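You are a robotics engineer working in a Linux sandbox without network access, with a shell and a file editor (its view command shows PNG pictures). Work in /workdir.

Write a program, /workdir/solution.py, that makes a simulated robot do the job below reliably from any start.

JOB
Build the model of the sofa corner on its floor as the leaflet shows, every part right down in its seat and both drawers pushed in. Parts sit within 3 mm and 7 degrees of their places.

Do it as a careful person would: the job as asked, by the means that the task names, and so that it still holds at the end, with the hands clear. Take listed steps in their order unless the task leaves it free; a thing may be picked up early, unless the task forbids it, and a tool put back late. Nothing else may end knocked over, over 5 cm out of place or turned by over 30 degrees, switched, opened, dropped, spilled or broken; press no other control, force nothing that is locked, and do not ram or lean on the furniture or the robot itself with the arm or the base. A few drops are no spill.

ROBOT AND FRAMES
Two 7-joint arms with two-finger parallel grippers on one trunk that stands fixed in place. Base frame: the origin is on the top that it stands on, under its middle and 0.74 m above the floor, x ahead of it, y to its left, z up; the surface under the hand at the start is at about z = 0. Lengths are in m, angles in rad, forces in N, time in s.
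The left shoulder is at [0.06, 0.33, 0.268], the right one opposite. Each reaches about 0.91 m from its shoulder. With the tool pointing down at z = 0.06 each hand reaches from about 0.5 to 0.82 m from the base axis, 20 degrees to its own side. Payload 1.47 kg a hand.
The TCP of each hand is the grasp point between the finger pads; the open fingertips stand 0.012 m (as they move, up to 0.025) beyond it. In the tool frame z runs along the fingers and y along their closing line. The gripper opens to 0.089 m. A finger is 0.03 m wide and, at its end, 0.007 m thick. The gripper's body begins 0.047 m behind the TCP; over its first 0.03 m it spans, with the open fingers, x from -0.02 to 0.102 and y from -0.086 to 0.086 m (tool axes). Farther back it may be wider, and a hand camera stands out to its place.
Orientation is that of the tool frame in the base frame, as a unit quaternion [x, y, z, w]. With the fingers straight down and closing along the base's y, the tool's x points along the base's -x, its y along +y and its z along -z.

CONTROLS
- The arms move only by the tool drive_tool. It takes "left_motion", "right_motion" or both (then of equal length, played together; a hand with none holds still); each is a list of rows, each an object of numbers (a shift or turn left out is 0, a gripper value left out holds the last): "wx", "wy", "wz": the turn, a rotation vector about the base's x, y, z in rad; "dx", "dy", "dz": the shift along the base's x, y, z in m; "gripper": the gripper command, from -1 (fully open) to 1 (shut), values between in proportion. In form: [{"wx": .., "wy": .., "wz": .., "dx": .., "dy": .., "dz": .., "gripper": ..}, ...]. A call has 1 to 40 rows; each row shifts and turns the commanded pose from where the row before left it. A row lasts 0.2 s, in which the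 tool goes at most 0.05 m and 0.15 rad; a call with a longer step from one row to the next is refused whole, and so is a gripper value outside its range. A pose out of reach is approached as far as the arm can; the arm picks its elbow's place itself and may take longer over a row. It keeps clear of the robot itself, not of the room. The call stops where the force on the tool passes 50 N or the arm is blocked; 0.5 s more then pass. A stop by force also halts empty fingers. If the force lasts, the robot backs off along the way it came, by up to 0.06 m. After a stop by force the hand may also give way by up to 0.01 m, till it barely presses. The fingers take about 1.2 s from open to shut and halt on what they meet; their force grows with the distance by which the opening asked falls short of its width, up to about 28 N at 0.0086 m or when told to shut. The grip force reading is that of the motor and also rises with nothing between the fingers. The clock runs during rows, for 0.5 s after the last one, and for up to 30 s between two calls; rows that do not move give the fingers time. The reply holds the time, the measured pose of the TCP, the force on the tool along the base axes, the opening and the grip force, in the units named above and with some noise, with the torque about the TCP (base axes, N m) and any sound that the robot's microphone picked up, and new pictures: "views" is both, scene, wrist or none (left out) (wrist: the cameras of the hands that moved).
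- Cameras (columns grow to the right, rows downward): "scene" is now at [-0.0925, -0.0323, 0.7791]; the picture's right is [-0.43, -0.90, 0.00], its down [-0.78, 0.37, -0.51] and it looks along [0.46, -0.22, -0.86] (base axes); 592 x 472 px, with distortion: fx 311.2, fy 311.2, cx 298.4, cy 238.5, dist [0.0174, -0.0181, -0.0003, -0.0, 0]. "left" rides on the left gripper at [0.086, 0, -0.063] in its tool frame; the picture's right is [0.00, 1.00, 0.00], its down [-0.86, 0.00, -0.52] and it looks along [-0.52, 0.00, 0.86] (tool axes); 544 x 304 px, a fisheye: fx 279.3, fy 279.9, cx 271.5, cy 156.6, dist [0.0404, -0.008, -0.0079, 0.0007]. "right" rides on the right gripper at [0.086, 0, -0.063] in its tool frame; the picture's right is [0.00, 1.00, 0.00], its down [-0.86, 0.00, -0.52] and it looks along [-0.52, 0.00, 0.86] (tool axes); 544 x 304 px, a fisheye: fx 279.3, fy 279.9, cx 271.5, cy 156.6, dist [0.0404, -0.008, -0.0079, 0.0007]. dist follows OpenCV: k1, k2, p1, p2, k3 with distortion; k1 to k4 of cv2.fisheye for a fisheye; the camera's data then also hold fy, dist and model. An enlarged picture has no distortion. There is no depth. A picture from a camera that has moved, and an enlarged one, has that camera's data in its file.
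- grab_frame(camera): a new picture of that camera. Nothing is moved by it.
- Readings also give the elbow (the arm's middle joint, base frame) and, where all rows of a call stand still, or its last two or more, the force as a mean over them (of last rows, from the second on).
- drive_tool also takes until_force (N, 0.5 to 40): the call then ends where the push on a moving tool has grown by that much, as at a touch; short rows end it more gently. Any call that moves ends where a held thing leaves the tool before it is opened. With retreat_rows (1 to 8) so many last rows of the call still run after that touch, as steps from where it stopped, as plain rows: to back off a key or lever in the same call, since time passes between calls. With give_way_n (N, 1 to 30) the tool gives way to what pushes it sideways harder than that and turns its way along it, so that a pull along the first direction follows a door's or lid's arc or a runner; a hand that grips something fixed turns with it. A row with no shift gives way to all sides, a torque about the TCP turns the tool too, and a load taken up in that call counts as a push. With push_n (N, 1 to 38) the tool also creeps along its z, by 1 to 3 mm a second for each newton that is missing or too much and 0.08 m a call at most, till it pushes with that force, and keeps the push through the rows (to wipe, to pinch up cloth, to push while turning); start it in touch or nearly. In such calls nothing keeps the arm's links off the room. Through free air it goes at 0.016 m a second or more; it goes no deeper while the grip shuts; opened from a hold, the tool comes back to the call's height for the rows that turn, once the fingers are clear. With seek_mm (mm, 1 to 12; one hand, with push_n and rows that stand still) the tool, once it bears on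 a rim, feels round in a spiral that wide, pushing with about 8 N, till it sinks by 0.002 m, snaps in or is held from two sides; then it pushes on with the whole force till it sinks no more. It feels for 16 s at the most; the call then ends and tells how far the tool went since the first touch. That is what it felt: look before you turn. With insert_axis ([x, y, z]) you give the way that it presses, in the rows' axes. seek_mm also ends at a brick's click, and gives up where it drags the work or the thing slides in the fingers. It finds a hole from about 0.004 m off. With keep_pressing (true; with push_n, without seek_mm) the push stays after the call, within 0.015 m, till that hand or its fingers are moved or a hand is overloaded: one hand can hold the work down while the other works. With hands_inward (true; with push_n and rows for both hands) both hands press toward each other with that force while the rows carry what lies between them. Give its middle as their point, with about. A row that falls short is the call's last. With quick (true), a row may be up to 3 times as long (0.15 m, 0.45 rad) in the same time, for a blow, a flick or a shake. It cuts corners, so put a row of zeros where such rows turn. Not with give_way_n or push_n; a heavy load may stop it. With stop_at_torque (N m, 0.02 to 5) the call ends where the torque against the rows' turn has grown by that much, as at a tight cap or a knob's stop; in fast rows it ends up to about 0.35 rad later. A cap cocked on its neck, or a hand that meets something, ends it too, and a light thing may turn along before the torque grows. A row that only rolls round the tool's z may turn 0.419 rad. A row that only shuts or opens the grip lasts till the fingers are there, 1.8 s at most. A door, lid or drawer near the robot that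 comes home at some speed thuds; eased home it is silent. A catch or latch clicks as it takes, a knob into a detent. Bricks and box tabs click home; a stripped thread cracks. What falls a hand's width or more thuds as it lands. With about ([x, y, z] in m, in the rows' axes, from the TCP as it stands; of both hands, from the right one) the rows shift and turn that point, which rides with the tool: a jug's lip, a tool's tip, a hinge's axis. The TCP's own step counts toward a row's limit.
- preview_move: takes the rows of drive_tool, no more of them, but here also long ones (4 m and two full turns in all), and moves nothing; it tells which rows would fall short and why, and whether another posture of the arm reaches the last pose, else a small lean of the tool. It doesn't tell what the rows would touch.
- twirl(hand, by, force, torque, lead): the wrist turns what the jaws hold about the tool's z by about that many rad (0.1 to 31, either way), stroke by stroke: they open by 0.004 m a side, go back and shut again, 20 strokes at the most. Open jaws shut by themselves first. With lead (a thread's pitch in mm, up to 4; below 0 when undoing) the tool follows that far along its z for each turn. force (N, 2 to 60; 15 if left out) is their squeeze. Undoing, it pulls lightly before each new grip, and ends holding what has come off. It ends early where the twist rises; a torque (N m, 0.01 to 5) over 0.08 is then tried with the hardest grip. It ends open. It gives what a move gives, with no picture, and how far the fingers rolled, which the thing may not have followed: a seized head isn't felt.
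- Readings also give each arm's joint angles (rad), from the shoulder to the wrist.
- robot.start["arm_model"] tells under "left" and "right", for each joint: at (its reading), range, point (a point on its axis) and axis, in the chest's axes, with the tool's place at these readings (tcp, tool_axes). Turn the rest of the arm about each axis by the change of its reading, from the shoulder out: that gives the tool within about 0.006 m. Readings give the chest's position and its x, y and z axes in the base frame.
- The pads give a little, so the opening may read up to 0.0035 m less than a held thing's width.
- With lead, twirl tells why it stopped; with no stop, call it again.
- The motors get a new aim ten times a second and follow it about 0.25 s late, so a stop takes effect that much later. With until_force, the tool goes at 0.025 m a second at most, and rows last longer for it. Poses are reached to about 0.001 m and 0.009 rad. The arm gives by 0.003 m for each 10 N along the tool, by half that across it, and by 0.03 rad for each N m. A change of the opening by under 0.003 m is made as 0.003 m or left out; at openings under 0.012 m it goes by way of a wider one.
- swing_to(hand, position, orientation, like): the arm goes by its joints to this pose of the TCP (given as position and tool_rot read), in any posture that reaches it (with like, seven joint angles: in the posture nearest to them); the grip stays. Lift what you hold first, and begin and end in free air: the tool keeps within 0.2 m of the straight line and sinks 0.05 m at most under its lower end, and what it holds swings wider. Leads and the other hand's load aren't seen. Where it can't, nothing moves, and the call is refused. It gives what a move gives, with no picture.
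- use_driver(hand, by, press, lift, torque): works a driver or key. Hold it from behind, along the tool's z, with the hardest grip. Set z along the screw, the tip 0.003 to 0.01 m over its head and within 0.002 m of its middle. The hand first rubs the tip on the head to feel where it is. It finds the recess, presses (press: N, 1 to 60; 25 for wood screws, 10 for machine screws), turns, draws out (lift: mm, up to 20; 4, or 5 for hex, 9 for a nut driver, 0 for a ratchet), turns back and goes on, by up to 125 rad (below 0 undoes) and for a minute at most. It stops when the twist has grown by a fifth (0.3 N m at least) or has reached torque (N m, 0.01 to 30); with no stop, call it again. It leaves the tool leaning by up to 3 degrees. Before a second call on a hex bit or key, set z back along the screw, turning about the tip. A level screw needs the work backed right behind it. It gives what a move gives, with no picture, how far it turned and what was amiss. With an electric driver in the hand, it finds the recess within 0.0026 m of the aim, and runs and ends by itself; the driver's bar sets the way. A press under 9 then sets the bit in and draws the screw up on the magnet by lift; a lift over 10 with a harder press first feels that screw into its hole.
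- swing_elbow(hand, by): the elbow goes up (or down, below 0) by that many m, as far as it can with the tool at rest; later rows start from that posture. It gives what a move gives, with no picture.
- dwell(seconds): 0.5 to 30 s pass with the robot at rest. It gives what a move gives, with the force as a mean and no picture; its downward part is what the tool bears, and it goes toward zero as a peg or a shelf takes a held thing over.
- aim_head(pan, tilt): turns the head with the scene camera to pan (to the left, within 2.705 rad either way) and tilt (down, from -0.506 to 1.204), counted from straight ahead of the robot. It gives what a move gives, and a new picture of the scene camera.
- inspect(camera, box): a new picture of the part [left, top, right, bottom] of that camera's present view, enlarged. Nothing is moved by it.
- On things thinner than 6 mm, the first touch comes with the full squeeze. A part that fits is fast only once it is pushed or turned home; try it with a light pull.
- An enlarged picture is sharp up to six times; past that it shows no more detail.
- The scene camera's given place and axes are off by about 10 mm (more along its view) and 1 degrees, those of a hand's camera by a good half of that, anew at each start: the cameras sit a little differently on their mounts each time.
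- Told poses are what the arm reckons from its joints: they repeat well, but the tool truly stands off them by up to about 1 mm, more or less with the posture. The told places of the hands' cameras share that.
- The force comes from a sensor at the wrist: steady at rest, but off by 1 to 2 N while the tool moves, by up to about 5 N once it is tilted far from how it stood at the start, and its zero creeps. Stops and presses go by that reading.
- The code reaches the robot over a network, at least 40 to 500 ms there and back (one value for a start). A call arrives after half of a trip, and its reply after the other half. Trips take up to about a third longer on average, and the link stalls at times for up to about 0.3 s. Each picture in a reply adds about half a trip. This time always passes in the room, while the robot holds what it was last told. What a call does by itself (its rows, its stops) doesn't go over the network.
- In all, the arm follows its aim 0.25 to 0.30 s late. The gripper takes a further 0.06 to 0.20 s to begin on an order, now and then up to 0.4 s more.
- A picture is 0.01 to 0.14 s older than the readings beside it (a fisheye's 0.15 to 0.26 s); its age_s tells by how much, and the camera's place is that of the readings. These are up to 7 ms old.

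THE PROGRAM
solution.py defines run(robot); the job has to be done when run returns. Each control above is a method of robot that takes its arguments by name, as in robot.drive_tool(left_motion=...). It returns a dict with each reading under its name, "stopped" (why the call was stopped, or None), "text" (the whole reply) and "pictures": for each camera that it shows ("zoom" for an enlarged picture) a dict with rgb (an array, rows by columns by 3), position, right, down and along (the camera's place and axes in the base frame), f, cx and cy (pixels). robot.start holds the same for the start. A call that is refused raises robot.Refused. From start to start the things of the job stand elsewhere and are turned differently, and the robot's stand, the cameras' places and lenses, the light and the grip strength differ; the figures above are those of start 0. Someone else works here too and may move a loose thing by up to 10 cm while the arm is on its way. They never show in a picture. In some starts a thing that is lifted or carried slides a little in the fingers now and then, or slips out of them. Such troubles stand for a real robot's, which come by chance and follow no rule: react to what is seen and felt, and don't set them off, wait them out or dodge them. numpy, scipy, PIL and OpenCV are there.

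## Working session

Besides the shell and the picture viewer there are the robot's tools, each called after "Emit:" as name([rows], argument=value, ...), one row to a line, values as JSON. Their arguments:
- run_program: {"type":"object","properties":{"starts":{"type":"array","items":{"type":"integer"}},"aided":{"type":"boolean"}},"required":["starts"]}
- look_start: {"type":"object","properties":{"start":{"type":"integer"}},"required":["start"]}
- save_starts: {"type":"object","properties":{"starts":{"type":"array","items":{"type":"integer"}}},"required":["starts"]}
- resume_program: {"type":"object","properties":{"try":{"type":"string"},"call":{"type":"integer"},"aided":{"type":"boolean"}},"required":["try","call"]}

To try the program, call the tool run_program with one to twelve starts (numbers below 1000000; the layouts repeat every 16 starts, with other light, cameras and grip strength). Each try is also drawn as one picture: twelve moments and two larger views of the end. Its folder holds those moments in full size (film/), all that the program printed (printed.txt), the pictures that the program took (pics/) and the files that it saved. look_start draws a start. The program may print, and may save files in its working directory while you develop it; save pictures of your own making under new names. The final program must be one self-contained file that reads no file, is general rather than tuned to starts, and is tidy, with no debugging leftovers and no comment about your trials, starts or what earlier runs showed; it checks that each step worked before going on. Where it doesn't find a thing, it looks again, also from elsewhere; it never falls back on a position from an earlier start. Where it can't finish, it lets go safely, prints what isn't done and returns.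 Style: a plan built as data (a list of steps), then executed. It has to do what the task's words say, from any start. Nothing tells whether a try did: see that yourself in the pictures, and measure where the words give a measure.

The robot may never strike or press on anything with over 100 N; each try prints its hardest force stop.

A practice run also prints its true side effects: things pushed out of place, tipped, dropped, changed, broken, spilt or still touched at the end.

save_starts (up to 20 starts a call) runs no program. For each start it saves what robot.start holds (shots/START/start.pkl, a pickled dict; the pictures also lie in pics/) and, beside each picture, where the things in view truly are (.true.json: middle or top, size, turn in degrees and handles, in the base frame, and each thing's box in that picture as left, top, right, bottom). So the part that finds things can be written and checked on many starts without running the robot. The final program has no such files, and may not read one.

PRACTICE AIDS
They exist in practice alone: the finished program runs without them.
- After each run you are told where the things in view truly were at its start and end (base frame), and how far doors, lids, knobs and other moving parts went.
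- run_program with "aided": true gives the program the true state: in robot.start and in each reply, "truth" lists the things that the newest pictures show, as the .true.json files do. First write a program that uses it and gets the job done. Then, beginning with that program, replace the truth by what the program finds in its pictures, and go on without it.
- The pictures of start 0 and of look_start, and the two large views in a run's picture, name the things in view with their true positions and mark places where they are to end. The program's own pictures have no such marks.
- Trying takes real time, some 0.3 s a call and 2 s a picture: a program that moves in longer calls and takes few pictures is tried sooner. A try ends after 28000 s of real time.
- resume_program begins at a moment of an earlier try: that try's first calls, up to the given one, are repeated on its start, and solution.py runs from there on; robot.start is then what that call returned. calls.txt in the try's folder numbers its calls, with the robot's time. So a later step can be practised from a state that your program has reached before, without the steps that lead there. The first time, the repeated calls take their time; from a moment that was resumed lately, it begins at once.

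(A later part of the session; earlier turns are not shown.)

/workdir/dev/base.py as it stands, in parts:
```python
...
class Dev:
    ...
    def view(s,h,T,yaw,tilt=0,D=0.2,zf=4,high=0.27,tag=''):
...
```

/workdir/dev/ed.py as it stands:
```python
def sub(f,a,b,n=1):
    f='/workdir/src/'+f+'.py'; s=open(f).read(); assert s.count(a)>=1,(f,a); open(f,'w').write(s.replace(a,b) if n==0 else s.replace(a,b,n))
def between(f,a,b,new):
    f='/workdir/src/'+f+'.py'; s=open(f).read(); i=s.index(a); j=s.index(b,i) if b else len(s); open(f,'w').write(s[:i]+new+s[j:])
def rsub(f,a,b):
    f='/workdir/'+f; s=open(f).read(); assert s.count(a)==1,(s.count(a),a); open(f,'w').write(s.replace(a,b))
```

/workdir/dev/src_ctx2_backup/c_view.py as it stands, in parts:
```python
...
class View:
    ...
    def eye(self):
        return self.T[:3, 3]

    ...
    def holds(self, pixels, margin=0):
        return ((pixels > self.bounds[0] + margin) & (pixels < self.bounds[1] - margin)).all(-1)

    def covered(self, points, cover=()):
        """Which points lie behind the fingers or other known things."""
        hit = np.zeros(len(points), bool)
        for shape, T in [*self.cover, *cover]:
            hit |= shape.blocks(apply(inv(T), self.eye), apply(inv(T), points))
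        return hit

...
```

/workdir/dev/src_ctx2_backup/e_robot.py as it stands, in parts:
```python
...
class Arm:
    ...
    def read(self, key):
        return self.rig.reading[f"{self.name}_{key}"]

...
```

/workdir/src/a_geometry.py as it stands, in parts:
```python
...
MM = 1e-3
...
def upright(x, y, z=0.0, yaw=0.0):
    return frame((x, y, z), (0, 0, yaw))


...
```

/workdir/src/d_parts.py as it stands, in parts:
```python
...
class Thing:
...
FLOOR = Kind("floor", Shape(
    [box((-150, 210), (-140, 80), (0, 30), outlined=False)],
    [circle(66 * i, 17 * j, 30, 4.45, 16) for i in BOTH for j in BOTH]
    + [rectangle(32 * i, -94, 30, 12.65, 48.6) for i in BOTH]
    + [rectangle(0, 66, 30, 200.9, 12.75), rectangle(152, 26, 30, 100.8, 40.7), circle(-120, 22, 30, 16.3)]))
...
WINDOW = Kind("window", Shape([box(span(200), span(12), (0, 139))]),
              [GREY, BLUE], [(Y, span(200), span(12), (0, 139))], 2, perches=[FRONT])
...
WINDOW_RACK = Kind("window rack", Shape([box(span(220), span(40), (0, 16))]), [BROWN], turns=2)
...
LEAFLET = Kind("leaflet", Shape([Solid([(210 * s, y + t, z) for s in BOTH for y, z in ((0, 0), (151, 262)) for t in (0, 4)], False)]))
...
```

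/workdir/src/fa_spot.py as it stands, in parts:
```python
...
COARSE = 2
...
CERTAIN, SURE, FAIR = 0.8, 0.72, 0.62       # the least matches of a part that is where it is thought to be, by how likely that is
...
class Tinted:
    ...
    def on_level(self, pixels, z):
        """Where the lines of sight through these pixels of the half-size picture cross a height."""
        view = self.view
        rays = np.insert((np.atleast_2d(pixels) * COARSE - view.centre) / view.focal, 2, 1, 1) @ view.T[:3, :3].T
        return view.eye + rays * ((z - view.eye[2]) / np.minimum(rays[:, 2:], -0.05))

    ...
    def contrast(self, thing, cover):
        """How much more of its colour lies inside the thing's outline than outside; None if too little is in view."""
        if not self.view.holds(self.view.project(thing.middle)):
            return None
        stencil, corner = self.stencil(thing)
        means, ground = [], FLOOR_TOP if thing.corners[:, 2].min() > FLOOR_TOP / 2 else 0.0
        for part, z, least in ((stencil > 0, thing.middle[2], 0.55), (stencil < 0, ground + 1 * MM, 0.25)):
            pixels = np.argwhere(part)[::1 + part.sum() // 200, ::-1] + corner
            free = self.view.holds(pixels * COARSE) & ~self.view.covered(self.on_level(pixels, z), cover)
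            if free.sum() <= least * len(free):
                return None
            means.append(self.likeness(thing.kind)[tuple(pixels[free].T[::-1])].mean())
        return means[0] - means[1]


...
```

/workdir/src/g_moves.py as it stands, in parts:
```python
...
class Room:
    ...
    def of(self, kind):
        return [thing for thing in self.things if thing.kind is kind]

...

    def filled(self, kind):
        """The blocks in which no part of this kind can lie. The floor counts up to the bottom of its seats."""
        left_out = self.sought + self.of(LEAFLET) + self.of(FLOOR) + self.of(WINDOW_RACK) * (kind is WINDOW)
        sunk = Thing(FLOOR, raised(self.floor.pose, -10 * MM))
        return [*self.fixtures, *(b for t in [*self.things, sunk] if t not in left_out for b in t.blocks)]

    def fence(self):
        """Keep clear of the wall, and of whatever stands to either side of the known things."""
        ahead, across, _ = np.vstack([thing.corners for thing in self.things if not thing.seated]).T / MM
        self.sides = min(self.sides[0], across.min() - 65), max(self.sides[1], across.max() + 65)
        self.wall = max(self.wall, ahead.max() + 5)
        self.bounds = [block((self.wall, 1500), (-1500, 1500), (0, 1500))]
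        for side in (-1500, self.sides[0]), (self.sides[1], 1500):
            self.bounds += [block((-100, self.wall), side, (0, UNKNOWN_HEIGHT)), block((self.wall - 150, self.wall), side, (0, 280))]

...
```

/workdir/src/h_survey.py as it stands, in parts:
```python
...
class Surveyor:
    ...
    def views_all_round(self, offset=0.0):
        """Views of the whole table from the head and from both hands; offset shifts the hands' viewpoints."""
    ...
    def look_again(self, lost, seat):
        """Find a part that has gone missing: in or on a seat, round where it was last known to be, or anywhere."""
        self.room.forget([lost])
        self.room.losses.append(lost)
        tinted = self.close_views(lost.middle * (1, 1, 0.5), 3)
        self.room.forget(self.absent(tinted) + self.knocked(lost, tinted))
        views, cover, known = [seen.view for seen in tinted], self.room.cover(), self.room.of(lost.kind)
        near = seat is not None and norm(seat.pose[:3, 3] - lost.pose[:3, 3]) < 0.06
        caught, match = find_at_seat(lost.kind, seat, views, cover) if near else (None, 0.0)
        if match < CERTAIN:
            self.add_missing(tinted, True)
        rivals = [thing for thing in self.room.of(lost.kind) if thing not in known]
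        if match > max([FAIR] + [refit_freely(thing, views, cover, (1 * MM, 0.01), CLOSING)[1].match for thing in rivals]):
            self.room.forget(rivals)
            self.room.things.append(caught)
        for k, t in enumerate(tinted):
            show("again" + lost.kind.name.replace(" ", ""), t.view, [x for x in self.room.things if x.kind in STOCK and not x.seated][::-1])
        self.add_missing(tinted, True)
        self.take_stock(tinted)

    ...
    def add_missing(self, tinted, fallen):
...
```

```bash
cd /workdir; cat > /tmp/e1.py <<'EOF'
exec(open('/workdir/dev/ed.py').read())
between('g_moves','    def filled(self, kind):','    def fence(self):','''    def filled(self, kind):
        """The blocks in which no part of this kind can lie: less the depth of the floor's seats, and the margin before the leaflet."""
        left_out = self.sought + self.of(WINDOW_RACK) * (kind is WINDOW)
        back = {FLOOR: upright(0, 0, -10 * MM), LEAFLET: upright(0, 10 * MM)}
        things = [Thing(t.kind, t.pose @ back.get(t.kind, np.eye(4))) for t in self.things if t not in left_out]
        return [*self.fixtures, *(b for t in things for b in t.blocks)]

''')
sub('fa_spot','''            free = self.view.holds(pixels * COARSE) & ~self.view.covered(self.on_level(pixels, z), cover)
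''','''            free = self.view.holds(pixels * COARSE) & ~self.view.covered(self.on_level(pixels, z), cover)
            if thing.kind.mirrors:      # paper looks the same
                free &= ~self.view.covered(self.on_level(pixels, ground), [pair for pair in cover if pair[0] is LEAFLET.shape])
''')
sub('h_survey','''        if match < CERTAIN:
            self.add_missing(tinted, True)
''','''        if match < CERTAIN:
            if sum(thing.kind is lost.kind for thing in self.room.losses) % 3 == 0:
                tinted += self.views_all_round(0.09)
            self.add_missing(tinted, True)
''')
EOF
python /tmp/e1.py; grep -n "def between" -A12 dev/ed.py; sed -n '/def filled/,/def fence/p' src/g_moves.py; cat runs/045_start44/printed.txt | cut -c1-200 | head -50
```

```text
3:def between(f,a,b,new):
4-    f='/workdir/src/'+f+'.py'; s=open(f).read(); i=s.index(a); j=s.index(b,i) if b else len(s); open(f,'w').write(s[:i]+new+s[j:])
5-def rsub(f,a,b):
6-    f='/workdir/'+f; s=open(f).read(); assert s.count(a)==1,(s.count(a),a); open(f,'w').write(s.replace(a,b))
    def filled(self, kind):
        """The blocks in which no part of this kind can lie: less the depth of the floor's seats, and the margin before the leaflet."""
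        left_out = self.sought + self.of(WINDOW_RACK) * (kind is WINDOW)
        back = {FLOOR: upright(0, 0, -10 * MM), LEAFLET: upright(0, 10 * MM)}
        things = [Thing(t.kind, t.pose @ back.get(t.kind, np.eye(4))) for t in self.things if t not in left_out]
        return [*self.fixtures, *(b for t in things for b in t.blocks)]

    def fence(self):
right 6 [0.74 0.35 1.17 0.46 0.35 0.75]
left 5 [0.79 0.58 0.15 0.43 0.27]
vase: the sideboard doesn't look as it did.
lamp stand: it needs a closer look.
vase: the sideboard doesn't look as it did.
vase: the sideboard doesn't look as it did.
right armrest: it needs a closer look.
sofa base: it needs a closer look.
right armrest: the base doesn't look as it did.
right armrest: the armrest had to be left on the way.
sofa back: it needs a closer look.
sofa back: the base doesn't look as it did.
sofa back: the back has shifted in the fingers.
sofa back: the back may have toppled.
sofa base: it needs a closer look.
sofa back: the back is not clearly seen in its seat.
vase: the vase is not clearly seen in its seat.
vase: the sideboard doesn't look as it did.
vase: the vase is not clearly seen in its seat.
vase: the sideboard doesn't look as it did.
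vase: the vase is not clearly seen in its seat.
lamp stand: it needs a closer look.
window: the window is not clearly seen in its seat.
2251 s
The model is built.
```

```bash
cd /workdir; cat src/j_work.py src/k_plan.py
```

```text
# ---------------------------------------------------------------------------
# Picking up, carrying and seating
# ---------------------------------------------------------------------------

LIGHT, TOUCH, FIRM = 2.5, 5.0, 12.0     # N: the sofa and the lamp rock under more than a touch
CREEP = 1.2 * MM        # a row's length where a touch is expected
LOW_HOVER = 7 * MM      # how far before the mouth of the seat the last picture is taken
SEATED = 1.5 * MM       # how far short of the end of its way a part may stop
ENTERED = 2.5 * MM      # from this depth on a round part stands in its seat
SAG = 20 * MM           # how far a part may have slid in the fingers unseen
PECKS = np.array([(0, 0), (0, 0), (1.3, 0), (-1.3, 0), (0, 1.1), (0, -1.1)]) * MM
NOSED, BORNE = 5.5 * MM, 20 * MM        # how deep a drawer is past the rim of its opening, and where it lies level in it unheld
HIGH, MIDWAY, LOW = 1.1 * MM, 0.5 * MM, -0.1 * MM       # how far over the floor of the opening a drawer enters, goes on, and leaves
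SIDEBOARD_HEIGHT = 78 * MM
ROCKED = 3.2 * MM       # how far the sideboard's top goes back at most under a drawer that enters


def fit_held(view, kind, hold, slack, cover, start=(0,) * 6, steps=None, settled=lambda hold: hold):
    """Fit a held part's shifts along the pads, across them and down, and its turns about these; returns the hold and the fit.

    settled sets each hold that is tried right by what else is known of it.
    """
    down = unit(-view.tool[2, :3] * (1, 0, 1))
    axes = frame(turn=np.c_[np.cross((0, 1, 0), down), (0, 1, 0), down]) @ frame((0, 0, 0.015))

    def changed(x):
        return settled(hold @ axes @ inv(axes @ twist(x)))

    search = None if steps is None else (steps, steps.max(0) @ np.repeat((1, 2 * kind.shape.radius), 3) + 2 * MM, 0.6 * MM)
    found = fit([view], kind.shape, lambda v, x: inv(changed(x) @ inv(v.tool) @ v.T), start, np.array(slack) * MM, cover, search, (0.7, 0.4, 0.3))
    return changed(found.x), found


def refit_held(view, kind, hold, cover):
    """The hold as a picture shows it: as it was, slid down, or also tipped in the fingers; and the fit.

    One picture tells these only roughly, so a change has to be many times its standard error.
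    """
    best = fit_held(view, kind, hold, (0.3, 0.4, 0.3, 4, 6, 8), cover)
    notes = [best[1].match]
    for tips, (give, tip), freedom, times in (((0,), (0.4, 6), 2, 4), ((-0.14, 0, 0.14), (0.6, 70), 4, 6)):
        if best[1].match > 0.88:
            break
        steps = grid((0, 1), (0, 1), (4 * MM, 1 * MM), (0, 1), (tip * MM, 0.02), (0, 1))
        moved = max((fit_held(view, kind, hold, (give, 0.4, 5, 5, tip, 8), cover, (0, 0, sag * MM, 0, turn, 0), steps)
                     for sag in (1, 9, 17) for turn in tips), key=lambda pair: pair[1].evidence)
        if moved[1].match > best[1].match + 0.12 and abs(moved[1].x[freedom]) > times * moved[1].spread[freedom]:
            best = moved
        notes += [moved[1].x[[2, 4]] * 1e3, moved[1].match]
    say("held", kind.name, best[1].x * 1e3, *notes)
    return best


def holding(carry):
    return abs(carry.arm.gap - carry.width + 1.5 * MM) < 3.5 * MM


def check_hold(carry):
    """Note where the carried part is now; raises Lost if it has left the fingers."""
    carry.thing.pose = carry.arm.tool @ inv(carry.hold)
    if not holding(carry) or "left the tool" in (carry.arm.rig.reading["stopped"] or ""):
        say("slip", carry.arm.gap * 1e3, carry.arm.rig.reading["stopped"], carry.thing.middle * 1e3)
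        raise Lost(carry.thing, "slipped out of the fingers")


class Blocked(Trouble):
    """A carry can't be done in the way planned."""

    def __init__(self, carry, what, blame):
        super().__init__(f"the {carry.arm.name} hand can't {what} the {carry.thing.kind.name} that way", blame)


class Worker:
    """Does the handling of one part at a time."""

    def __init__(self, room, mover):
        self.room, self.mover = room, mover
        self.carry = None       # the carry under way, from shutting the fingers to opening them

    def free_hand(self):
        """Put back what a hand still holds after a mishap."""
        carry, self.carry = self.carry, None
        if carry and holding(carry):
            check_hold(carry)
            self.put_back(carry)

    def look_at(self, arm, thing):
        """Set the pose of a loose thing right from a picture close by; False if the picture doesn't bear it out."""
        view = arm.picture(thing.middle, thing.kind.shape.radius + 0.035)
        found, result = refit(thing, [view], self.room.cover([thing]), 8 * MM, 10 * DEG)
        say("look", thing.kind.name, (found.middle - thing.middle) * 1e3, yaw_of(found.pose @ inv(thing.pose)) / DEG, result.match, result.seen)
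        show("look", view, [found])
        if result.match < SURE - 0.1 * min(self.room.times_lost(found), 2):
            return False
        thing.pose = found.pose
        return True

    def approach(self, carry):
        try:
            arrived = self.mover.visit(carry.arm, raised(carry.grasp, carry.look), carry.opening)
        except Trouble as trouble:
            print(f"On the way to the {carry.thing.kind.name}: {trouble}.")
            arrived = False
        if not arrived:
            raise Blocked(carry, "reach", carry.stances[:1])

    def pick(self, carry):
        """Take hold of the part from above it; its hold in the carry is then the measured one."""
        arm, thing, planned = carry.arm, carry.thing, carry.grasp
        if not self.look_at(arm, thing):
            raise Lost(thing, "is not where it was seen", carry.stances[:1])
        gaps = carry.width, carry.opening
        for other in self.room.loose():
            if other is not thing and hand_room(carry.grasp[None], gaps, other.blocks)[0] < 6 * MM:
                self.look_at(arm, other)
        change = step_between(planned, carry.grasp)
        if norm(change[:3]) > 0.012 or norm(change[3:]) > 0.25 or hand_room(carry.grasp[None], gaps, self.room.blocks([thing]))[0] < 1 * MM:
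            raise Trouble(f"the {thing.kind.name} needs another grasp")
        if not arm.can_follow([raised(carry.grasp, carry.look - 0.012), carry.grasp]):
            raise Blocked(carry, "reach", carry.stances[:1])
        arm.drive(raised(carry.grasp, carry.look - 0.012), rest=0)
        if arm.drive(carry.grasp, pace=0.005, until_force=TOUCH) and norm(step_between(carry.grasp, arm.tool)[:3]) > 1.5 * MM:
            say("stopped", step_between(carry.grasp, arm.tool) * 1e3, arm.force, arm.read("ft_torque"))
            arm.drive(raised(carry.grasp, carry.look))
            raise Lost(thing, "could not be reached without a touch", carry.stances[:1])
        thing.pose, carry.spin = thing.pose @ carry.spin, np.eye(4)
        self.grip(carry)

    def shove(self, carry):
        """Bear on the part's top or on the ground behind it with the shut fingers, and move them along."""
        arm, start, end = carry.arm, carry.grasp, carry.landing @ carry.hold
        if not arm.can_follow([start, end]):
            raise Blocked(carry, "reach", carry.stances[:1])
        arm.drive(raised(start, 0.01), pace=0.02, rest=0, until_force=TOUCH)
        if arm.drive(raised(start, -0.01), pace=2 * MM, rest=0, until_force=3.0):
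            arm.drive(shifted(arm.aim, end[:3, 3] - start[:3, 3]), pace=3 * MM, push_n=5)
            carry.thing.pose = carry.landing
        arm.drive(raised(arm.aim, carry.look), pace=0.015)

    def grip(self, carry):
        """Shut the fingers, which square and centre the part, and measure where along the pads it sits."""
        arm, thing = carry.arm, carry.thing
        arm.set_gap(0.0)
        view = arm.picture(thing.middle, thing.kind.shape.radius + 0.008)
        off = step_between(np.eye(4), inv(thing.pose @ carry.hold) @ view.tool)
        expected = carry.hold @ twist(off * (1, 0, 1, 0, 1, 0) - (0, np.median(arm.centres), 0, 0, 0, 0))
        steps = grid((2.5 * MM, 0.5 * MM), (0.5 * MM, 0.5 * MM), *[(0, 1)] * 4)
        hold, result = fit_held(view, thing.kind, expected, (1.5, 0.4, 0.3, 3, 4, 6), self.room.cover([thing]), steps=steps)
        say("grip", arm.gap * 1e3, carry.width * 1e3, result.x * 1e3, np.median(arm.centres) * 1e3, result.match, result.seen)
        show("grip", view, [Thing(thing.kind, view.tool @ inv(hold))])
        if not holding(carry) or (result.seen >= 0.15 and result.match < 0.45):
            self.let_go(arm, min(max(carry.opening, arm.gap + 8 * MM), OPEN), carry.look * UP)
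            raise Lost(thing, "could not be gripped", carry.stances[:1])
        if result.match > 0.85 and result.spread[1] < 0.2 * MM:
            arm.centres.append(np.median(arm.centres) + result.x[1])
        carry.hold = hold if result.seen >= 0.15 else expected
        thing.pose = carry.origin = view.tool @ inv(carry.hold)
        self.carry = carry

    def let_go(self, arm, gap, away):
        arm.set_gap(gap)
        self.carry = None
        arm.drive(shifted(arm.aim, away), pace=0.015)

    def transport(self, carry, pose):
        """Carry the part to a pose; False if there is no way."""
        try:
            arrived = self.mover.go(carry.arm, pose @ carry.hold, carry.width, (carry.thing, inv(carry.hold)))
        except Trouble as trouble:
            print(f"On the way with the {carry.thing.kind.name}: {trouble}.")
            arrived = False
        check_hold(carry)
        return arrived

    def bring(self, carry):
        """Carry the part to just before its landing."""
        stances = carry.stances
        if not carry.lined_up and not self.transport(carry, shifted(carry.landing, carry.standoff)):
            raise Blocked(carry, "carry", stances)

    def put_back(self, carry):
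        """Stand the part where it was taken from or, if there is no way there, on what is under it."""
        if norm(carry.thing.pose[:3, 3] - carry.origin[:3, 3]) < 3 * MM or self.transport(carry, raised(carry.origin, SAG + 5 * MM)):
            self.set_down(carry, carry.origin, carry.opening)
        else:
            self.set_down(carry, raised(carry.thing.pose, -carry.thing.corners[:, 2].min()), carry.opening)
            raise Lost(carry.thing, "had to be left on the way")

    def set_down(self, carry, pose, release):
        """Lower the carried part from above a pose till it touches, and let go."""
        arm, thing = carry.arm, carry.thing
        view = arm.picture(thing.middle, thing.kind.shape.radius + 0.03)
        carry.hold, result = refit_held(view, thing.kind, carry.hold, ())
        goal, leeway = pose @ carry.hold, 4 * MM if result.match > FAIR else SAG
        if arm.aim[2, 3] < goal[2, 3] + leeway or not arm.drive(raised(goal, leeway), pace=0.005, until_force=TOUCH):
            arm.drive(raised(goal, -leeway), pace=CREEP, rest=0, until_force=LIGHT)
        check_hold(carry)
        say("set down", step_between(goal, arm.tool) * 1e3)
        thing.pose = pose
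        self.let_go(arm, release, 0.04 * UP)
        if result.match < SURE or abs(result.x[4]) > 0.04:
            raise Lost(thing, "may have toppled")

    def sight(self, view, thing, carrier):
        """The carrier's pose as this view shows it, where the camera's own errors are those for the part."""
        floor = self.room.floor
        seen, result = fit_freely(view, LANDMARKS, floor.pose, np.array([1.5, 1.5, 0.7, 2, 2, 4]) * MM, (1.2, 0.7, 0.4, 0.3), self.room.cover([floor]))
        error = seen @ inv(floor.pose)
        say("floor", result.x * 1e3, result.spread[:3] * 1e3, result.match, result.seen)
        if carrier is not floor:
            cover = [(shape, error @ pose) for shape, pose in self.room.cover([carrier, thing])] + [(thing.kind.shape, thing.pose)]
            slack = np.array([1.5, 1.5, 0.4, 2, 2, 1e-3 if carrier.kind.turns == ROUND else 10]) * MM
            seen, result = fit_freely(view, carrier.kind.shape, error @ carrier.pose, slack, (1.2, 0.7, 0.4, 0.3), cover)
            say("carrier", result.x * 1e3, result.spread[:3] * 1e3, result.match, result.seen)
            if result.seen > 0.1 and result.match < 0.55:
                raise Disturbed(f"the {carrier.kind.name} doesn't look as it did")
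        return seen

    def sight_held(self, carry):
        """A picture of the carried part and its seat, by which the hold is set right."""
        arm, thing = carry.arm, carry.thing
        check_hold(carry)
        view = arm.picture(carry.landing[:3, 3], 0.11)
        carry.hold, result = refit_held(view, thing.kind, carry.hold, self.room.cover([thing]))
        thing.pose = view.tool @ inv(carry.hold)
        show("seat", view, [thing])
        if result.seen > 0.1 and result.match < FAIR:
            raise Trouble(f"the {thing.kind.name} has shifted in the fingers", carry.stances[1:])
        return view

    def sight_seat(self, carry, carrier):
        """The tool frame at which the held part is in its seat, from a picture of both."""
        return self.sight(self.sight_held(carry), carry.thing, carrier) @ inv(carrier.pose) @ carry.landing @ carry.hold

    def peck(self, carry, carrier, depth):
        """Lower the carried part into its seat, trying a little to each side if need be; False if it doesn't go in.

        A round part sinks home by itself once it has entered. It tips in the fingers when dragged, so only flat ones feel for the seat.
        """
        arm, goal = carry.arm, self.sight_seat(carry, carrier)
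        if carry.standoff[2] > depth + LOW_HOVER + 6 * MM:
            arm.drive(raised(goal, carry.standoff[2] - 3 * MM), rest=0)
            arm.drive(raised(goal, depth + LOW_HOVER), pace=0.005, rest=2, until_force=TOUCH)
            goal = self.sight_seat(carry, carrier)
        is_round, firm, sideways = carry.thing.kind.turns == ROUND, carrier.kind is FLOOR, unit(np.cross(UP, goal[:3, 1]))
        force = TOUCH if not firm else FIRM if is_round else (TOUCH + FIRM) / 2
        for count, aside in enumerate(PECKS):
            aim = shifted(goal, aside @ [sideways, np.cross(sideways, UP)])
            arm.drive(raised(aim, depth + 6 * MM), raised(aim, depth + 2.5 * MM), pace=0.005, until_force=force)
            check_hold(carry)
            stopped = arm.drive(raised(aim, (-1.5 if firm else -3) * MM), pace=CREEP, rest=0, until_force=force)
            check_hold(carry)
            short = arm.tool[2, 3] - goal[2, 3]
            say("insert", bool(stopped), "short", short * 1e3, "off", step_between(goal, arm.tool) * 1e3, arm.force)
            if count and firm and not is_round and short > SEATED:
                arm.play([{}] * 2, push_n=10, seek_mm=3, insert_axis=[0, 0, -1])
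                check_hold(carry)
                short = arm.tool[2, 3] - goal[2, 3]
                say("seek", step_between(goal, arm.tool) * 1e3, arm.rig.reading["stopped"])
            if short < (depth - ENTERED if is_round else SEATED):
                return True
            arm.drive(raised(arm.aim, max(depth - short, 0) + LOW_HOVER), pace=0.004, rest=2)
< truncated lines 265-283 >
...BOARD_TOP, lambda v, x: inv(v.T) @ sideboard.pose @ twist(x), np.zeros(6),
                     np.array([1.5, 4, 0.1, 0.5, 0.5, 10]) * MM, cover, (steps, 9 * MM, 0.4 * MM), (0.7, 0.4, 0.4))
        say("top", result.x * 1e3, result.match, result.seen)
        show("top", view, [Thing(SIDEBOARD, sideboard.pose @ twist(result.x))])
        return sideboard.pose @ twist(result.x) if result.match > 0.5 else None

    def feel_hold(self, carry, sideboard):
        """Set the hold on a drawer right by a touch on the free half of the sideboard's top, and its tilt by a picture.

        Returns the picture if it bears the touch out.
        """
        arm, start, top = carry.arm, carry.arm.aim, sideboard.pose @ frame((-24 * MM, -5.5 * MM, SIDEBOARD_HEIGHT))
        over = raised(top @ carry.hold, 10 * MM)
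        up, sideways = (axis * (axis @ (over - start)[:3, 3]) for axis in (UP, top[:3, 0]))
        corners = [shifted(start, up), shifted(start, up + sideways)]
        arm.drive(*corners, over, rest=0)
        touched = arm.drive(raised(top @ carry.hold, -4 * MM), pace=CREEP, rest=0, until_force=LIGHT)
        touch = arm.tool
        arm.drive(over, *corners[::-1], start, rest=2)
        check_hold(carry)
        if not touched:
            raise Disturbed("the sideboard's top is not to be felt")

        def settled(hold):
            return raised(hold, Thing(DRAWER, touch @ inv(hold)).corners[:, 2].min() - top[2, 3])

        say("touch", (settled(carry.hold) - carry.hold)[2, 3] * 1e3)
        view = arm.picture(carry.landing[:3, 3], 0.11)
        steps = grid((1 * MM, 0.5 * MM), *[(0, 1)] * 3, (0.06, 0.01), (0, 1))
        carry.hold, result = fit_held(view, DRAWER, carry.hold, (1, 0.4, 0.1, 4, 40, 8), self.room.cover([carry.thing]), steps=steps, settled=settled)
        say("tilt", result.x * 1e3, result.spread[4] * 1e3, result.match)
        show("tilt", view, [Thing(DRAWER, view.tool @ inv(carry.hold))])
        return view if result.match > SURE or result.seen < 0.1 else None

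    def nose_in(self, carry, sideboard, entry):
        """Bring the end of a held drawer into its opening; returns the tool frame at which the drawer is home.

        The sideboard is light enough to go along with a drawer that rubs in it. It then tips clear
        of one that enters a little high, and of one that leaves a little low.
        """
        arm, way = carry.arm, unit(entry)
        for aside in np.outer((0, 0, 0.7 * MM, -0.7 * MM), np.cross(way, UP)):
            self.sight_held(carry)
            view = self.feel_hold(carry, sideboard)
            if view is None:
                continue
            before = self.sight_top(view, sideboard)
            if before is None:
                break
            mouth = shifted(before @ inv(sideboard.pose) @ carry.landing @ carry.hold, aside - entry)
            arm.drive(shifted(mouth, HIGH * UP - 8 * MM * way), shifted(mouth, HIGH * UP - 3 * MM * way))
            stopped = arm.drive(shifted(mouth, HIGH * UP + NOSED * way), pace=CREEP, rest=2, until_force=LIGHT)
            check_hold(carry)
            after = self.sight_top(arm.picture(carry.landing[:3, 3], 0.11), sideboard)
            say("nose", bool(stopped), step_between(mouth, arm.tool) * 1e3, arm.force, after is not None and step_between(before, after)[:3] @ way * 1e3)
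            if not stopped and after is not None and step_between(before, after)[:3] @ way < ROCKED:
                return shifted(mouth, entry)
            back = (arm.tool[:3, 3] - mouth[:3, 3]) @ way - 1.2 * MM
            arm.drive([shifted(mouth, LOW * UP + back * way), shifted(mouth, LOW * UP - 0.012 * way)], pace=2 * MM, rest=2)
        raise Disturbed("the drawer doesn't go into the sideboard", carry.stances[1:])

    def slide_in(self, carry, sideboard, entry):
        """Slide a drawer in till it rests in the sideboard, let go, and push it home by its knob with the shut fingers.

        If it droops, the fingers lift the knob as they begin to push.
        """
        arm, way, home = carry.arm, unit(entry), carry.landing @ carry.hold
        if (home[:3, 3] - arm.tool[:3, 3]) @ way > norm(entry):
            home = self.nose_in(carry, sideboard, entry)
            stopped = arm.drive([shifted(home, share * BORNE * way - entry + MIDWAY * UP) for share in (0.5, 1)], pace=CREEP, until_force=LIGHT)
            say("borne", bool(stopped), step_between(home, arm.tool) * 1e3, arm.force)
        backs = np.arange(0, 40, 0.5) * MM
        clear = hand_room(np.array([frame((0, -back, 0)) @ carry.hold for back in backs]), [0.0], DRAWER.blocks) > 0
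        behind, ahead = backs[clear.argmax()], (home[:3, 3] - arm.tool[:3, 3]) @ way
        self.let_go(arm, carry.release, -(behind + 4 * MM) * way)
        arm.set_gap(0.0)
        push = [shifted(arm.aim, 4 * MM * way), *(shifted(home, (past - behind) * way + MIDWAY * UP) for past in (-0.6 * ahead, 1 * MM))]
        stopped = arm.drive(push, pace=2 * MM, until_force=LIGHT)
        say("pushed", bool(stopped), behind * 1e3, step_between(home, arm.tool) * 1e3, arm.force)
        arm.drive(shifted(arm.aim, -0.012 * way), rest=0)

    def seat(self, carry, carrier, entry):
        """Put the carried part home and let go; its pose is then the one that a last picture shows."""
        arm, thing = carry.arm, carry.thing
        if is_level(entry):
            self.slide_in(carry, carrier, entry)
        else:
            self.lower_in(carry, carrier, norm(entry))
        thing.pose = carry.landing
        arm.drive(raised(arm.aim, 0.04), rest=2)
        view = arm.picture(thing.middle, max(thing.kind.shape.radius + 0.03, 0.09))
        error = self.sight(view, thing, self.room.floor) @ inv(self.room.floor.pose)
        cover = [(shape, error @ pose) for shape, pose in self.room.cover([thing])]
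        slack = np.array([2, 2, 1, 20, 20, 1e-3 if thing.kind.turns == ROUND else 20]) * MM
        pose, result = fit_freely(view, thing.kind.seated_shape, error @ carry.landing, slack, (1.5, 1, 0.6, 0.4), cover)
        say("after", result.x * 1e3, result.match, result.seen)
        show("after", view, [Thing(thing.kind, pose)])
        if result.match < SURE or result.seen < 0.1 or norm(result.x[:3]) > 2 * MM:
            raise Lost(thing, "is not clearly seen in its seat")
        thing.pose = inv(error) @ pose


# ---------------------------------------------------------------------------
# The plan, in the leaflet's order
# ---------------------------------------------------------------------------

@dataclass(eq=False)
class Step:
    name: str
    kind: Kind
    carrier: Kind           # the part that holds the seat
    seat: tuple             # where the part's origin ends, in the carrier's frame (mm)
    travel: tuple           # its way from the mouth of the seat to the end (mm)


INTO_FLOOR, ONTO_PINS = (0, 0, -10), (0, 0, -7.8)
PLAN = [
    Step("rear left leg", LEG, FLOOR, (-66, 17, 20), INTO_FLOOR),
    Step("rear right leg", LEG, FLOOR, (66, 17, 20), INTO_FLOOR),
    Step("front left leg", LEG, FLOOR, (-66, -17, 20), INTO_FLOOR),
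    Step("front right leg", LEG, FLOOR, (66, -17, 20), INTO_FLOOR),
    Step("sofa base", BASE, FLOOR, (0, 0, 52), (0, 0, -6.6)),
    Step("left seat pad", PAD, BASE, (-32.7, -8.2, 16), ONTO_PINS),
    Step("right seat pad", PAD, BASE, (32.7, -8.2, 16), ONTO_PINS),
    Step("sofa back", BACK, BASE, (0, 21.2, 16), ONTO_PINS),
    Step("left armrest", ARMREST, BASE, (-75.2, -8.2, 16), ONTO_PINS),
    Step("right armrest", ARMREST, BASE, (75.2, -8.2, 16), ONTO_PINS),
    Step("left trestle", TRESTLE, FLOOR, (-32, -94, 20), INTO_FLOOR),
    Step("right trestle", TRESTLE, FLOOR, (32, -94, 20), INTO_FLOOR),
    Step("table top", TOP, FLOOR, (0, -94, 62), (0, 0, -8.6)),
    Step("lamp stand", STAND, FLOOR, (-120, 22, 20), INTO_FLOOR),
    Step("lampshade", SHADE, STAND, (0, 0, 100), (0, 0, -12)),
    Step("sideboard", SIDEBOARD, FLOOR, (152, 26, 20), INTO_FLOOR),
    Step("vase", VASE, SIDEBOARD, (26, 0, 70.4), (0, 0, -7)),
    Step("left drawer", DRAWER, SIDEBOARD, (-24, -8.2, 46.6), (0, 35.8, 0)),
    Step("right drawer", DRAWER, SIDEBOARD, (24, -8.2, 46.6), (0, 35.8, 0)),
    Step("window", WINDOW, FLOOR, (0, 66, 20), INTO_FLOOR),
]

ATTEMPTS = 26           # looks and carries for one step
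WATCHFUL = 6            # in so many of them, other loose parts are also checked on the way


class Unfinished(Exception):
    """A step can't be done."""


class Builder:
    """Works through the plan."""

    def __init__(self, robot):
        self.rig = Rig(robot)
        self.room = Room(self.rig)
        self.mover = Mover(self.rig, self.room)
        self.surveyor = Surveyor(self.rig, self.room, self.mover)
        self.planner = Planner(self.room, self.mover)
        self.worker = Worker(self.room, self.mover)
        self.done = {}          # for each step that is done, the part in its seat
        self.attempts = collections.Counter()
        self.handled = False    # whether a part has been handled since the model was last looked over
        self.shaken = False     # whether something may have knocked the model since then

    def get_ready(self):
        self.surveyor.find_floor()
        self.surveyor.calibrate_hands()
        self.surveyor.calibrate_head()
        self.surveyor.find_leaflet()
        self.surveyor.survey()

    @property
    def undone(self):
        return [step for step in PLAN if step.name not in self.done]

    def target(self, step):
        carrier = self.room.of(step.carrier)[0].pose
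        return Target(carrier @ frame(np.array(step.seat) * MM), step.kind.turns, carrier[:3, :3] @ np.array(step.travel) * MM)

    def open_steps(self, kind):
        """The steps not yet done for parts of this kind whose seats are there to be filled."""
        return [step for step in self.undone if step.kind is kind
                and (step.carrier is FLOOR or any(thing.seated for thing in self.room.of(step.carrier)))]

    def fetch(self, carry, watchful):
        """Pick a part up and bring it to just before its landing."""
        self.worker.approach(carry)
        for thing in self.surveyor.absent([self.surveyor.hand_view(carry.arm)]) if watchful else ():
            raise Lost(thing, "has been moved")
        self.worker.pick(carry)
        self.worker.bring(carry)

    def advance(self, step, watchful):
        """Take a part to the seat, or make it easier to take there."""
        if not self.room.loose(step.kind):
            self.surveyor.take_stock()
        parts, target = self.room.loose(step.kind), self.target(step)
        if not parts:
            raise Unfinished(f"no {step.kind.name} is to be seen")
        for thing in parts:
            if thing.doubt:
                self.surveyor.settle_doubt(thing)
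        self.handled = True
        carry = self.planner.choose(parts, target)
        say(carry and carry.purpose, carry and describe(carry), "to", carry and carry.landing[:3, 3] * 1e3, carry and carry.landing[2, :3])
        if not carry:
            self.planner.begin(bold=True)
            raise Lost(parts[0], "can't be taken as it was seen")
        if carry.purpose == "shove":
            self.worker.approach(carry)
            self.worker.shove(carry)
            self.room.sought.append(carry.thing)
            return
        self.fetch(carry, watchful)
        if carry.purpose == "seat":
            self.worker.seat(carry, self.room.of(step.carrier)[0], target.entry)
            self.note_seated(carry.thing)
        else:
            self.worker.set_down(carry, carry.landing, carry.release)

    def note_seated(self, thing):
        """Count the step as done in whose seat the thing stands, if there is one."""
        for step in self.open_steps(thing.kind):
            pose = in_place(thing, self.target(step))
            if pose is not None:
                thing.pose, thing.seated, self.done[step.name] = pose, True, thing

    def recover(self, lost):
        """Find a part again, in a seat near where it was lost or elsewhere."""
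        seats = [self.target(step) for step in self.open_steps(lost.kind)]
        self.surveyor.look_again(lost, min(seats, key=lambda seat: norm(seat.pose[:3, 3] - lost.pose[:3, 3]), default=None))
        for thing in self.room.loose(lost.kind):
            self.note_seated(thing)

    def review(self):
        """Look the model over, and take the parts that seem to have left their seats off the list of what is done."""
        gone = self.surveyor.unseated()
        self.handled = self.shaken = False
        for step in reversed(PLAN):
            if self.done.get(step.name) in gone:
                print(f"{step.name}: it needs a closer look.")
                self.done[step.name].seated = False
                self.room.sought.append(self.done.pop(step.name))

    def attempt(self, step):
        """Do the next thing that is needed for this step."""
        self.attempts[step.name] += 1
        if self.attempts[step.name] > ATTEMPTS:
            raise Unfinished(f"the {step.name} could not be put in its seat")
        mark(self, step)
        try:
            self.worker.free_hand()
            if self.room.sought:
                self.recover(self.room.sought[-1])
            elif self.shaken and self.done:
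                self.review()
            else:
                self.advance(step, self.attempts[step.name] <= WATCHFUL)
        except Trouble as trouble:
            print(f"{step.name}: {trouble}.")
            say("TROUBLE", trouble)
            self.planner.failures += trouble.blame
            self.shaken |= isinstance(trouble, Disturbed)
            if isinstance(trouble, Lost):
                self.shaken |= self.room.floor.lies_under(trouble.thing.middle, 0.1)
                self.room.sought.append(trouble.thing)

    def build(self):
        """Work on the first step that isn't done, till a last look bears out that all are."""
        self.get_ready()
        while self.undone:
            step = self.undone[0]
            self.planner.begin()
            if step.kind in self.surveyor.missing():
                self.room.sought.append(Thing(step.kind, self.target(step).pose))
            while self.undone[:1] == [step]:
                self.attempt(step)
            if self.handled and not self.undone:
                self.review()

    def withdraw(self):
        """Put down what is held, and take both hands away from the work."""
        for action in (self.worker.free_hand, self.mover.park_both):
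            try:
                action()
            except Trouble as trouble:
                print(f"While withdrawing: {trouble}.")


def run(robot):
    builder = Builder(robot)
    ROOM[0] = builder.room
    try:
        builder.build()
    except (Trouble, Unfinished) as trouble:
        print(f"Stopped: {trouble}.")
    builder.withdraw()
    finish(builder)
    undone = ", ".join(step.name for step in builder.undone)
    print(f"Not done: {undone}." if undone else "The model is built.")
```

```bash
cd /workdir; sed -n 262,285p src/j_work.py; grep -n "== sideboard" runs/045_start44/log.txt | head -2; awk '/== sideboard/{f=1} f' runs/045_start44/log.txt | grep -v "^review" | head -70 | cut -c1-170
```

```text
            if short < (depth - ENTERED if is_round else SEATED):
                return True
            arm.drive(raised(arm.aim, max(depth - short, 0) + LOW_HOVER), pace=0.004, rest=2)
            goal = self.sight_seat(carry, carrier)
        return False

    def lower_in(self, carry, carrier, depth):
        """Stand the carried part in its seat, and let go."""
        try:
            if not self.peck(carry, carrier, depth):
                carry.thing.doubt = True
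                raise Disturbed(f"the {carry.thing.kind.name} doesn't go into its seat", carry.stances[1:])
        except Trouble:
            carry.arm.drive(raised(carry.landing, carry.standoff[2] + 5 * MM) @ carry.hold, pace=0.01)
            raise
        self.let_go(carry.arm, carry.release, 0.012 * UP)

    def sight_top(self, view, sideboard):
        """The sideboard's pose as the outline of its top shows it from close above, or None."""
        steps = grid((2.5 * MM, 0.5 * MM), (7 * MM, 0.5 * MM), *[(0, 1)] * 3, (0.01, 0.01))
        cover = [(thing.kind.shape, thing.pose) for thing in self.room.of(VASE)]
        result = fit([view], SIDEBOARD_TOP, lambda v, x: inv(v.T) @ sideboard.pose @ twist(x), np.zeros(6),
                     np.array([1.5, 4, 0.1, 0.5, 0.5, 10]) * MM, cover, (steps, 9 * MM, 0.4 * MM), (0.7, 0.4, 0.4))
        say("top", result.x * 1e3, result.match, result.seen)
178:== sideboard t 1025.00 1238
== sideboard t 1025.00 1238
seat L sideboard from [ 125. -117.   39.] w40 t0/0 m9/9 h[0, 0, 59] so22 to [ 365.24 -121.3    20.  ] [0. 0. 1.]
look sideboard [-1.06 -0.67  0.  ] -0.03 0.91 1.00
grip 40.00 40.00 [ 0.47 -0.02  0.02 -1.25 -3.02  1.63] 0.40 0.82 0.86
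held sideboard [ 0.02  0.04 -0.05 -1.38 -0.72 -1.09] 0.90
floor [ 0.54 -0.49  0.08 -0.1   0.08 -1.51] [0.24 0.4  0.49] 0.87 0.16
insert False short -0.28 off [ 0.2  -0.04 -0.28  1.61 -3.14 -0.7 ] [-0.9 -0.6  0.8]
floor [ 0.49 -0.44  0.1  -0.14  0.1  -2.09] [0.23 0.18 0.48] 0.85 0.36
after [-0.52  0.5  -0.15  0.3   7.89  2.83] 0.94 0.88
== vase t 1062.80 1258
seat R vase from [ 270. -492.   18.] w19 t-0/-0 m9/9 h[0, 0, 14] so19 to [ 365.21 -147.3    90.4 ] [0. 0. 1.]
look vase [-0.37 -1.05  0.  ] -0.00 0.83 1.00
grip 18.30 19.00 [-0.2  -0.02  0.29  1.34 -0.38 -0.18] 0.94 0.98 0.75
held vase [ 0.06 -0.04  0.09  0.07  0.41 -0.08] 0.97
floor [-0.37 -0.04 -0.04  0.03  0.03  0.14] [0.34 0.54 0.61] 0.25 0.22
carrier [ 0.22 -0.08 -0.06  0.    0.05  0.28] [0.23 0.4  0.35] 0.30 0.63
TROUBLE the sideboard doesn't look as it did
== vase t 1095.10 1286
held vase [-0.13  0.03  0.02 -0.33 -1.28  0.02] 0.98
set down [-0.2   0.24  0.14  1.11  0.52 -4.57]
== lamp stand t 1178.70 1336
at seat lamp stand [ 0.55  0.57 -1.79  6.2  -0.8  -0.  ] 0.79 0.36
caught [  -0.88   -0.21    0.95 -112.08  145.03   -2.62] 0.73
== vase t 1225.80 1364
seat R vase from [ 269. -492.   18.] w19 t-0/-0 m9/9 h[0, 0, 14] so19 to [ 365.21 -147.3    90.4 ] [0. 0. 1.]
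look vase [1.02 0.35 0.  ] -0.00 0.82 1.00
grip 18.30 19.00 [-0.21 -0.07  0.1  -2.97 -0.55 -0.12] 0.93 0.98 0.75
held vase [ 0.07 -0.02  0.1  -0.31  0.39 -0.08] 0.97
floor [-0.64  1.52 -0.08  0.    0.27  2.19] [0.34 0.32 0.45] 0.82 0.22
carrier [ 0.24  0.55 -0.12  0.13  0.14  1.9 ] [0.18 0.23 0.25] 0.83 0.65
insert True short 7.00 off [ 0.88  0.49  7.   -3.92 -2.4  -2.43] [-0.4 -0.5  1.1]
held vase [ 0.01 -0.03  0.02 -0.09  0.62 -0.04] 0.97
floor [-0.53  1.46 -0.18  0.03  0.3   1.9 ] [0.34 0.33 0.46] 0.83 0.21
carrier [ 0.05  0.56 -0.12  0.14  0.13  1.94] [0.18 0.23 0.25] 0.82 0.61
insert True short 6.39 off [ 0.37 -0.04  6.39  2.97  2.98  4.19] [-0.2 -0.3  0.3]
held vase [ 0.   -0.02  0.01  0.01  0.59 -0.03] 0.97
floor [-0.21  1.52 -0.11 -0.02  0.3   2.3 ] [0.36 0.32 0.45] 0.87 0.20
carrier [-0.01  0.48 -0.04  0.18  0.06  1.83] [0.18 0.23 0.25] 0.84 0.62
insert True short 6.52 off [ 0.91  0.5   6.52 -0.89 -4.86 -4.32] [-0.2 -0.4  1. ]
held vase [-0.01  0.02  0.   -0.03  0.5  -0.03] 0.97
floor [-0.28  0.15 -0.06  0.07  0.03  0.25] [0.37 0.66 0.65] 0.22 0.21
carrier [-0.17 -0.19 -0.07 -0.01  0.02  0.35] [0.22 0.38 0.35] 0.35 0.61
TROUBLE the sideboard doesn't look as it did
== vase t 1282.50 1389
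held vase [-0.14  0.04 -0.   -0.51 -2.19  0.02] 0.98
set down [0.41 0.52 0.01 1.87 1.44 3.74]
== vase t 1367.10 1436
seat R vase from [ 270. -492.   18.] w19 t-0/-0 m9/9 h[0, 0, 14] so19 to [ 365.21 -147.3    90.4 ] [0. 0. 1.]
look vase [0.93 0.96 0.  ] -0.00 0.83 1.00
grip 18.30 19.00 [-0.   -0.06 -0.07 -4.22 -0.07 -0.09] 0.92 0.97 0.76
held vase [ 0.07 -0.07  0.1   0.05  0.08 -0.08] 0.96
floor [-0.74  0.14 -0.08  0.02  0.05 -0.2 ] [0.34 0.56 0.63] 0.26 0.22
carrier [-0.13 -0.47 -0.13  0.    0.04  0.42] [0.21 0.35 0.31] 0.35 0.63
TROUBLE the sideboard doesn't look as it did
== vase t 1400.70 1458
held vase [-0.11  0.04 -0.01 -0.57 -1.14  0.01] 0.97
set down [ 0.11  0.15 -0.24 -2.51 -1.25  1.83]
== sofa base t 1484.50 1495
neighbour armrest 0.85 0.99
at seat base [ 2.25  0.93 -1.08  6.71  5.    5.63] 0.91 0.46
== right armrest t 1523.20 1507
at seat armrest [ 2.48  1.4  -1.33 19.38 -2.25  2.16] 0.92 0.92
== right armrest t 1557.70 1519
seat R armrest from [334. -43.  83.] w17 t-1/-0 m9/5 h[0, 0, 19] so56 to [331.13 -44.46  68.  ] [0. 0. 1.]
look armrest [0.34 0.7  0.  ] 0.76 0.92 0.87
grip 17.00 16.90 [ 0.03  0.11 -0.1   1.26 -0.28 -3.86] 0.90 0.87 0.72
held armrest [-0.03 -0.01 -0.14  0.39 -0.69 -0.96] 0.98
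floor [-0.9  -0.   -0.2   0.    0.31  0.82] [0.23 1.5  0.55] 0.82 0.08
carrier [-1.17 -0.7  -0.02  0.01 -0.04  0.45] [0.27 0.39 0.4 ] 0.49 0.36
TROUBLE the base doesn't look as it did
```

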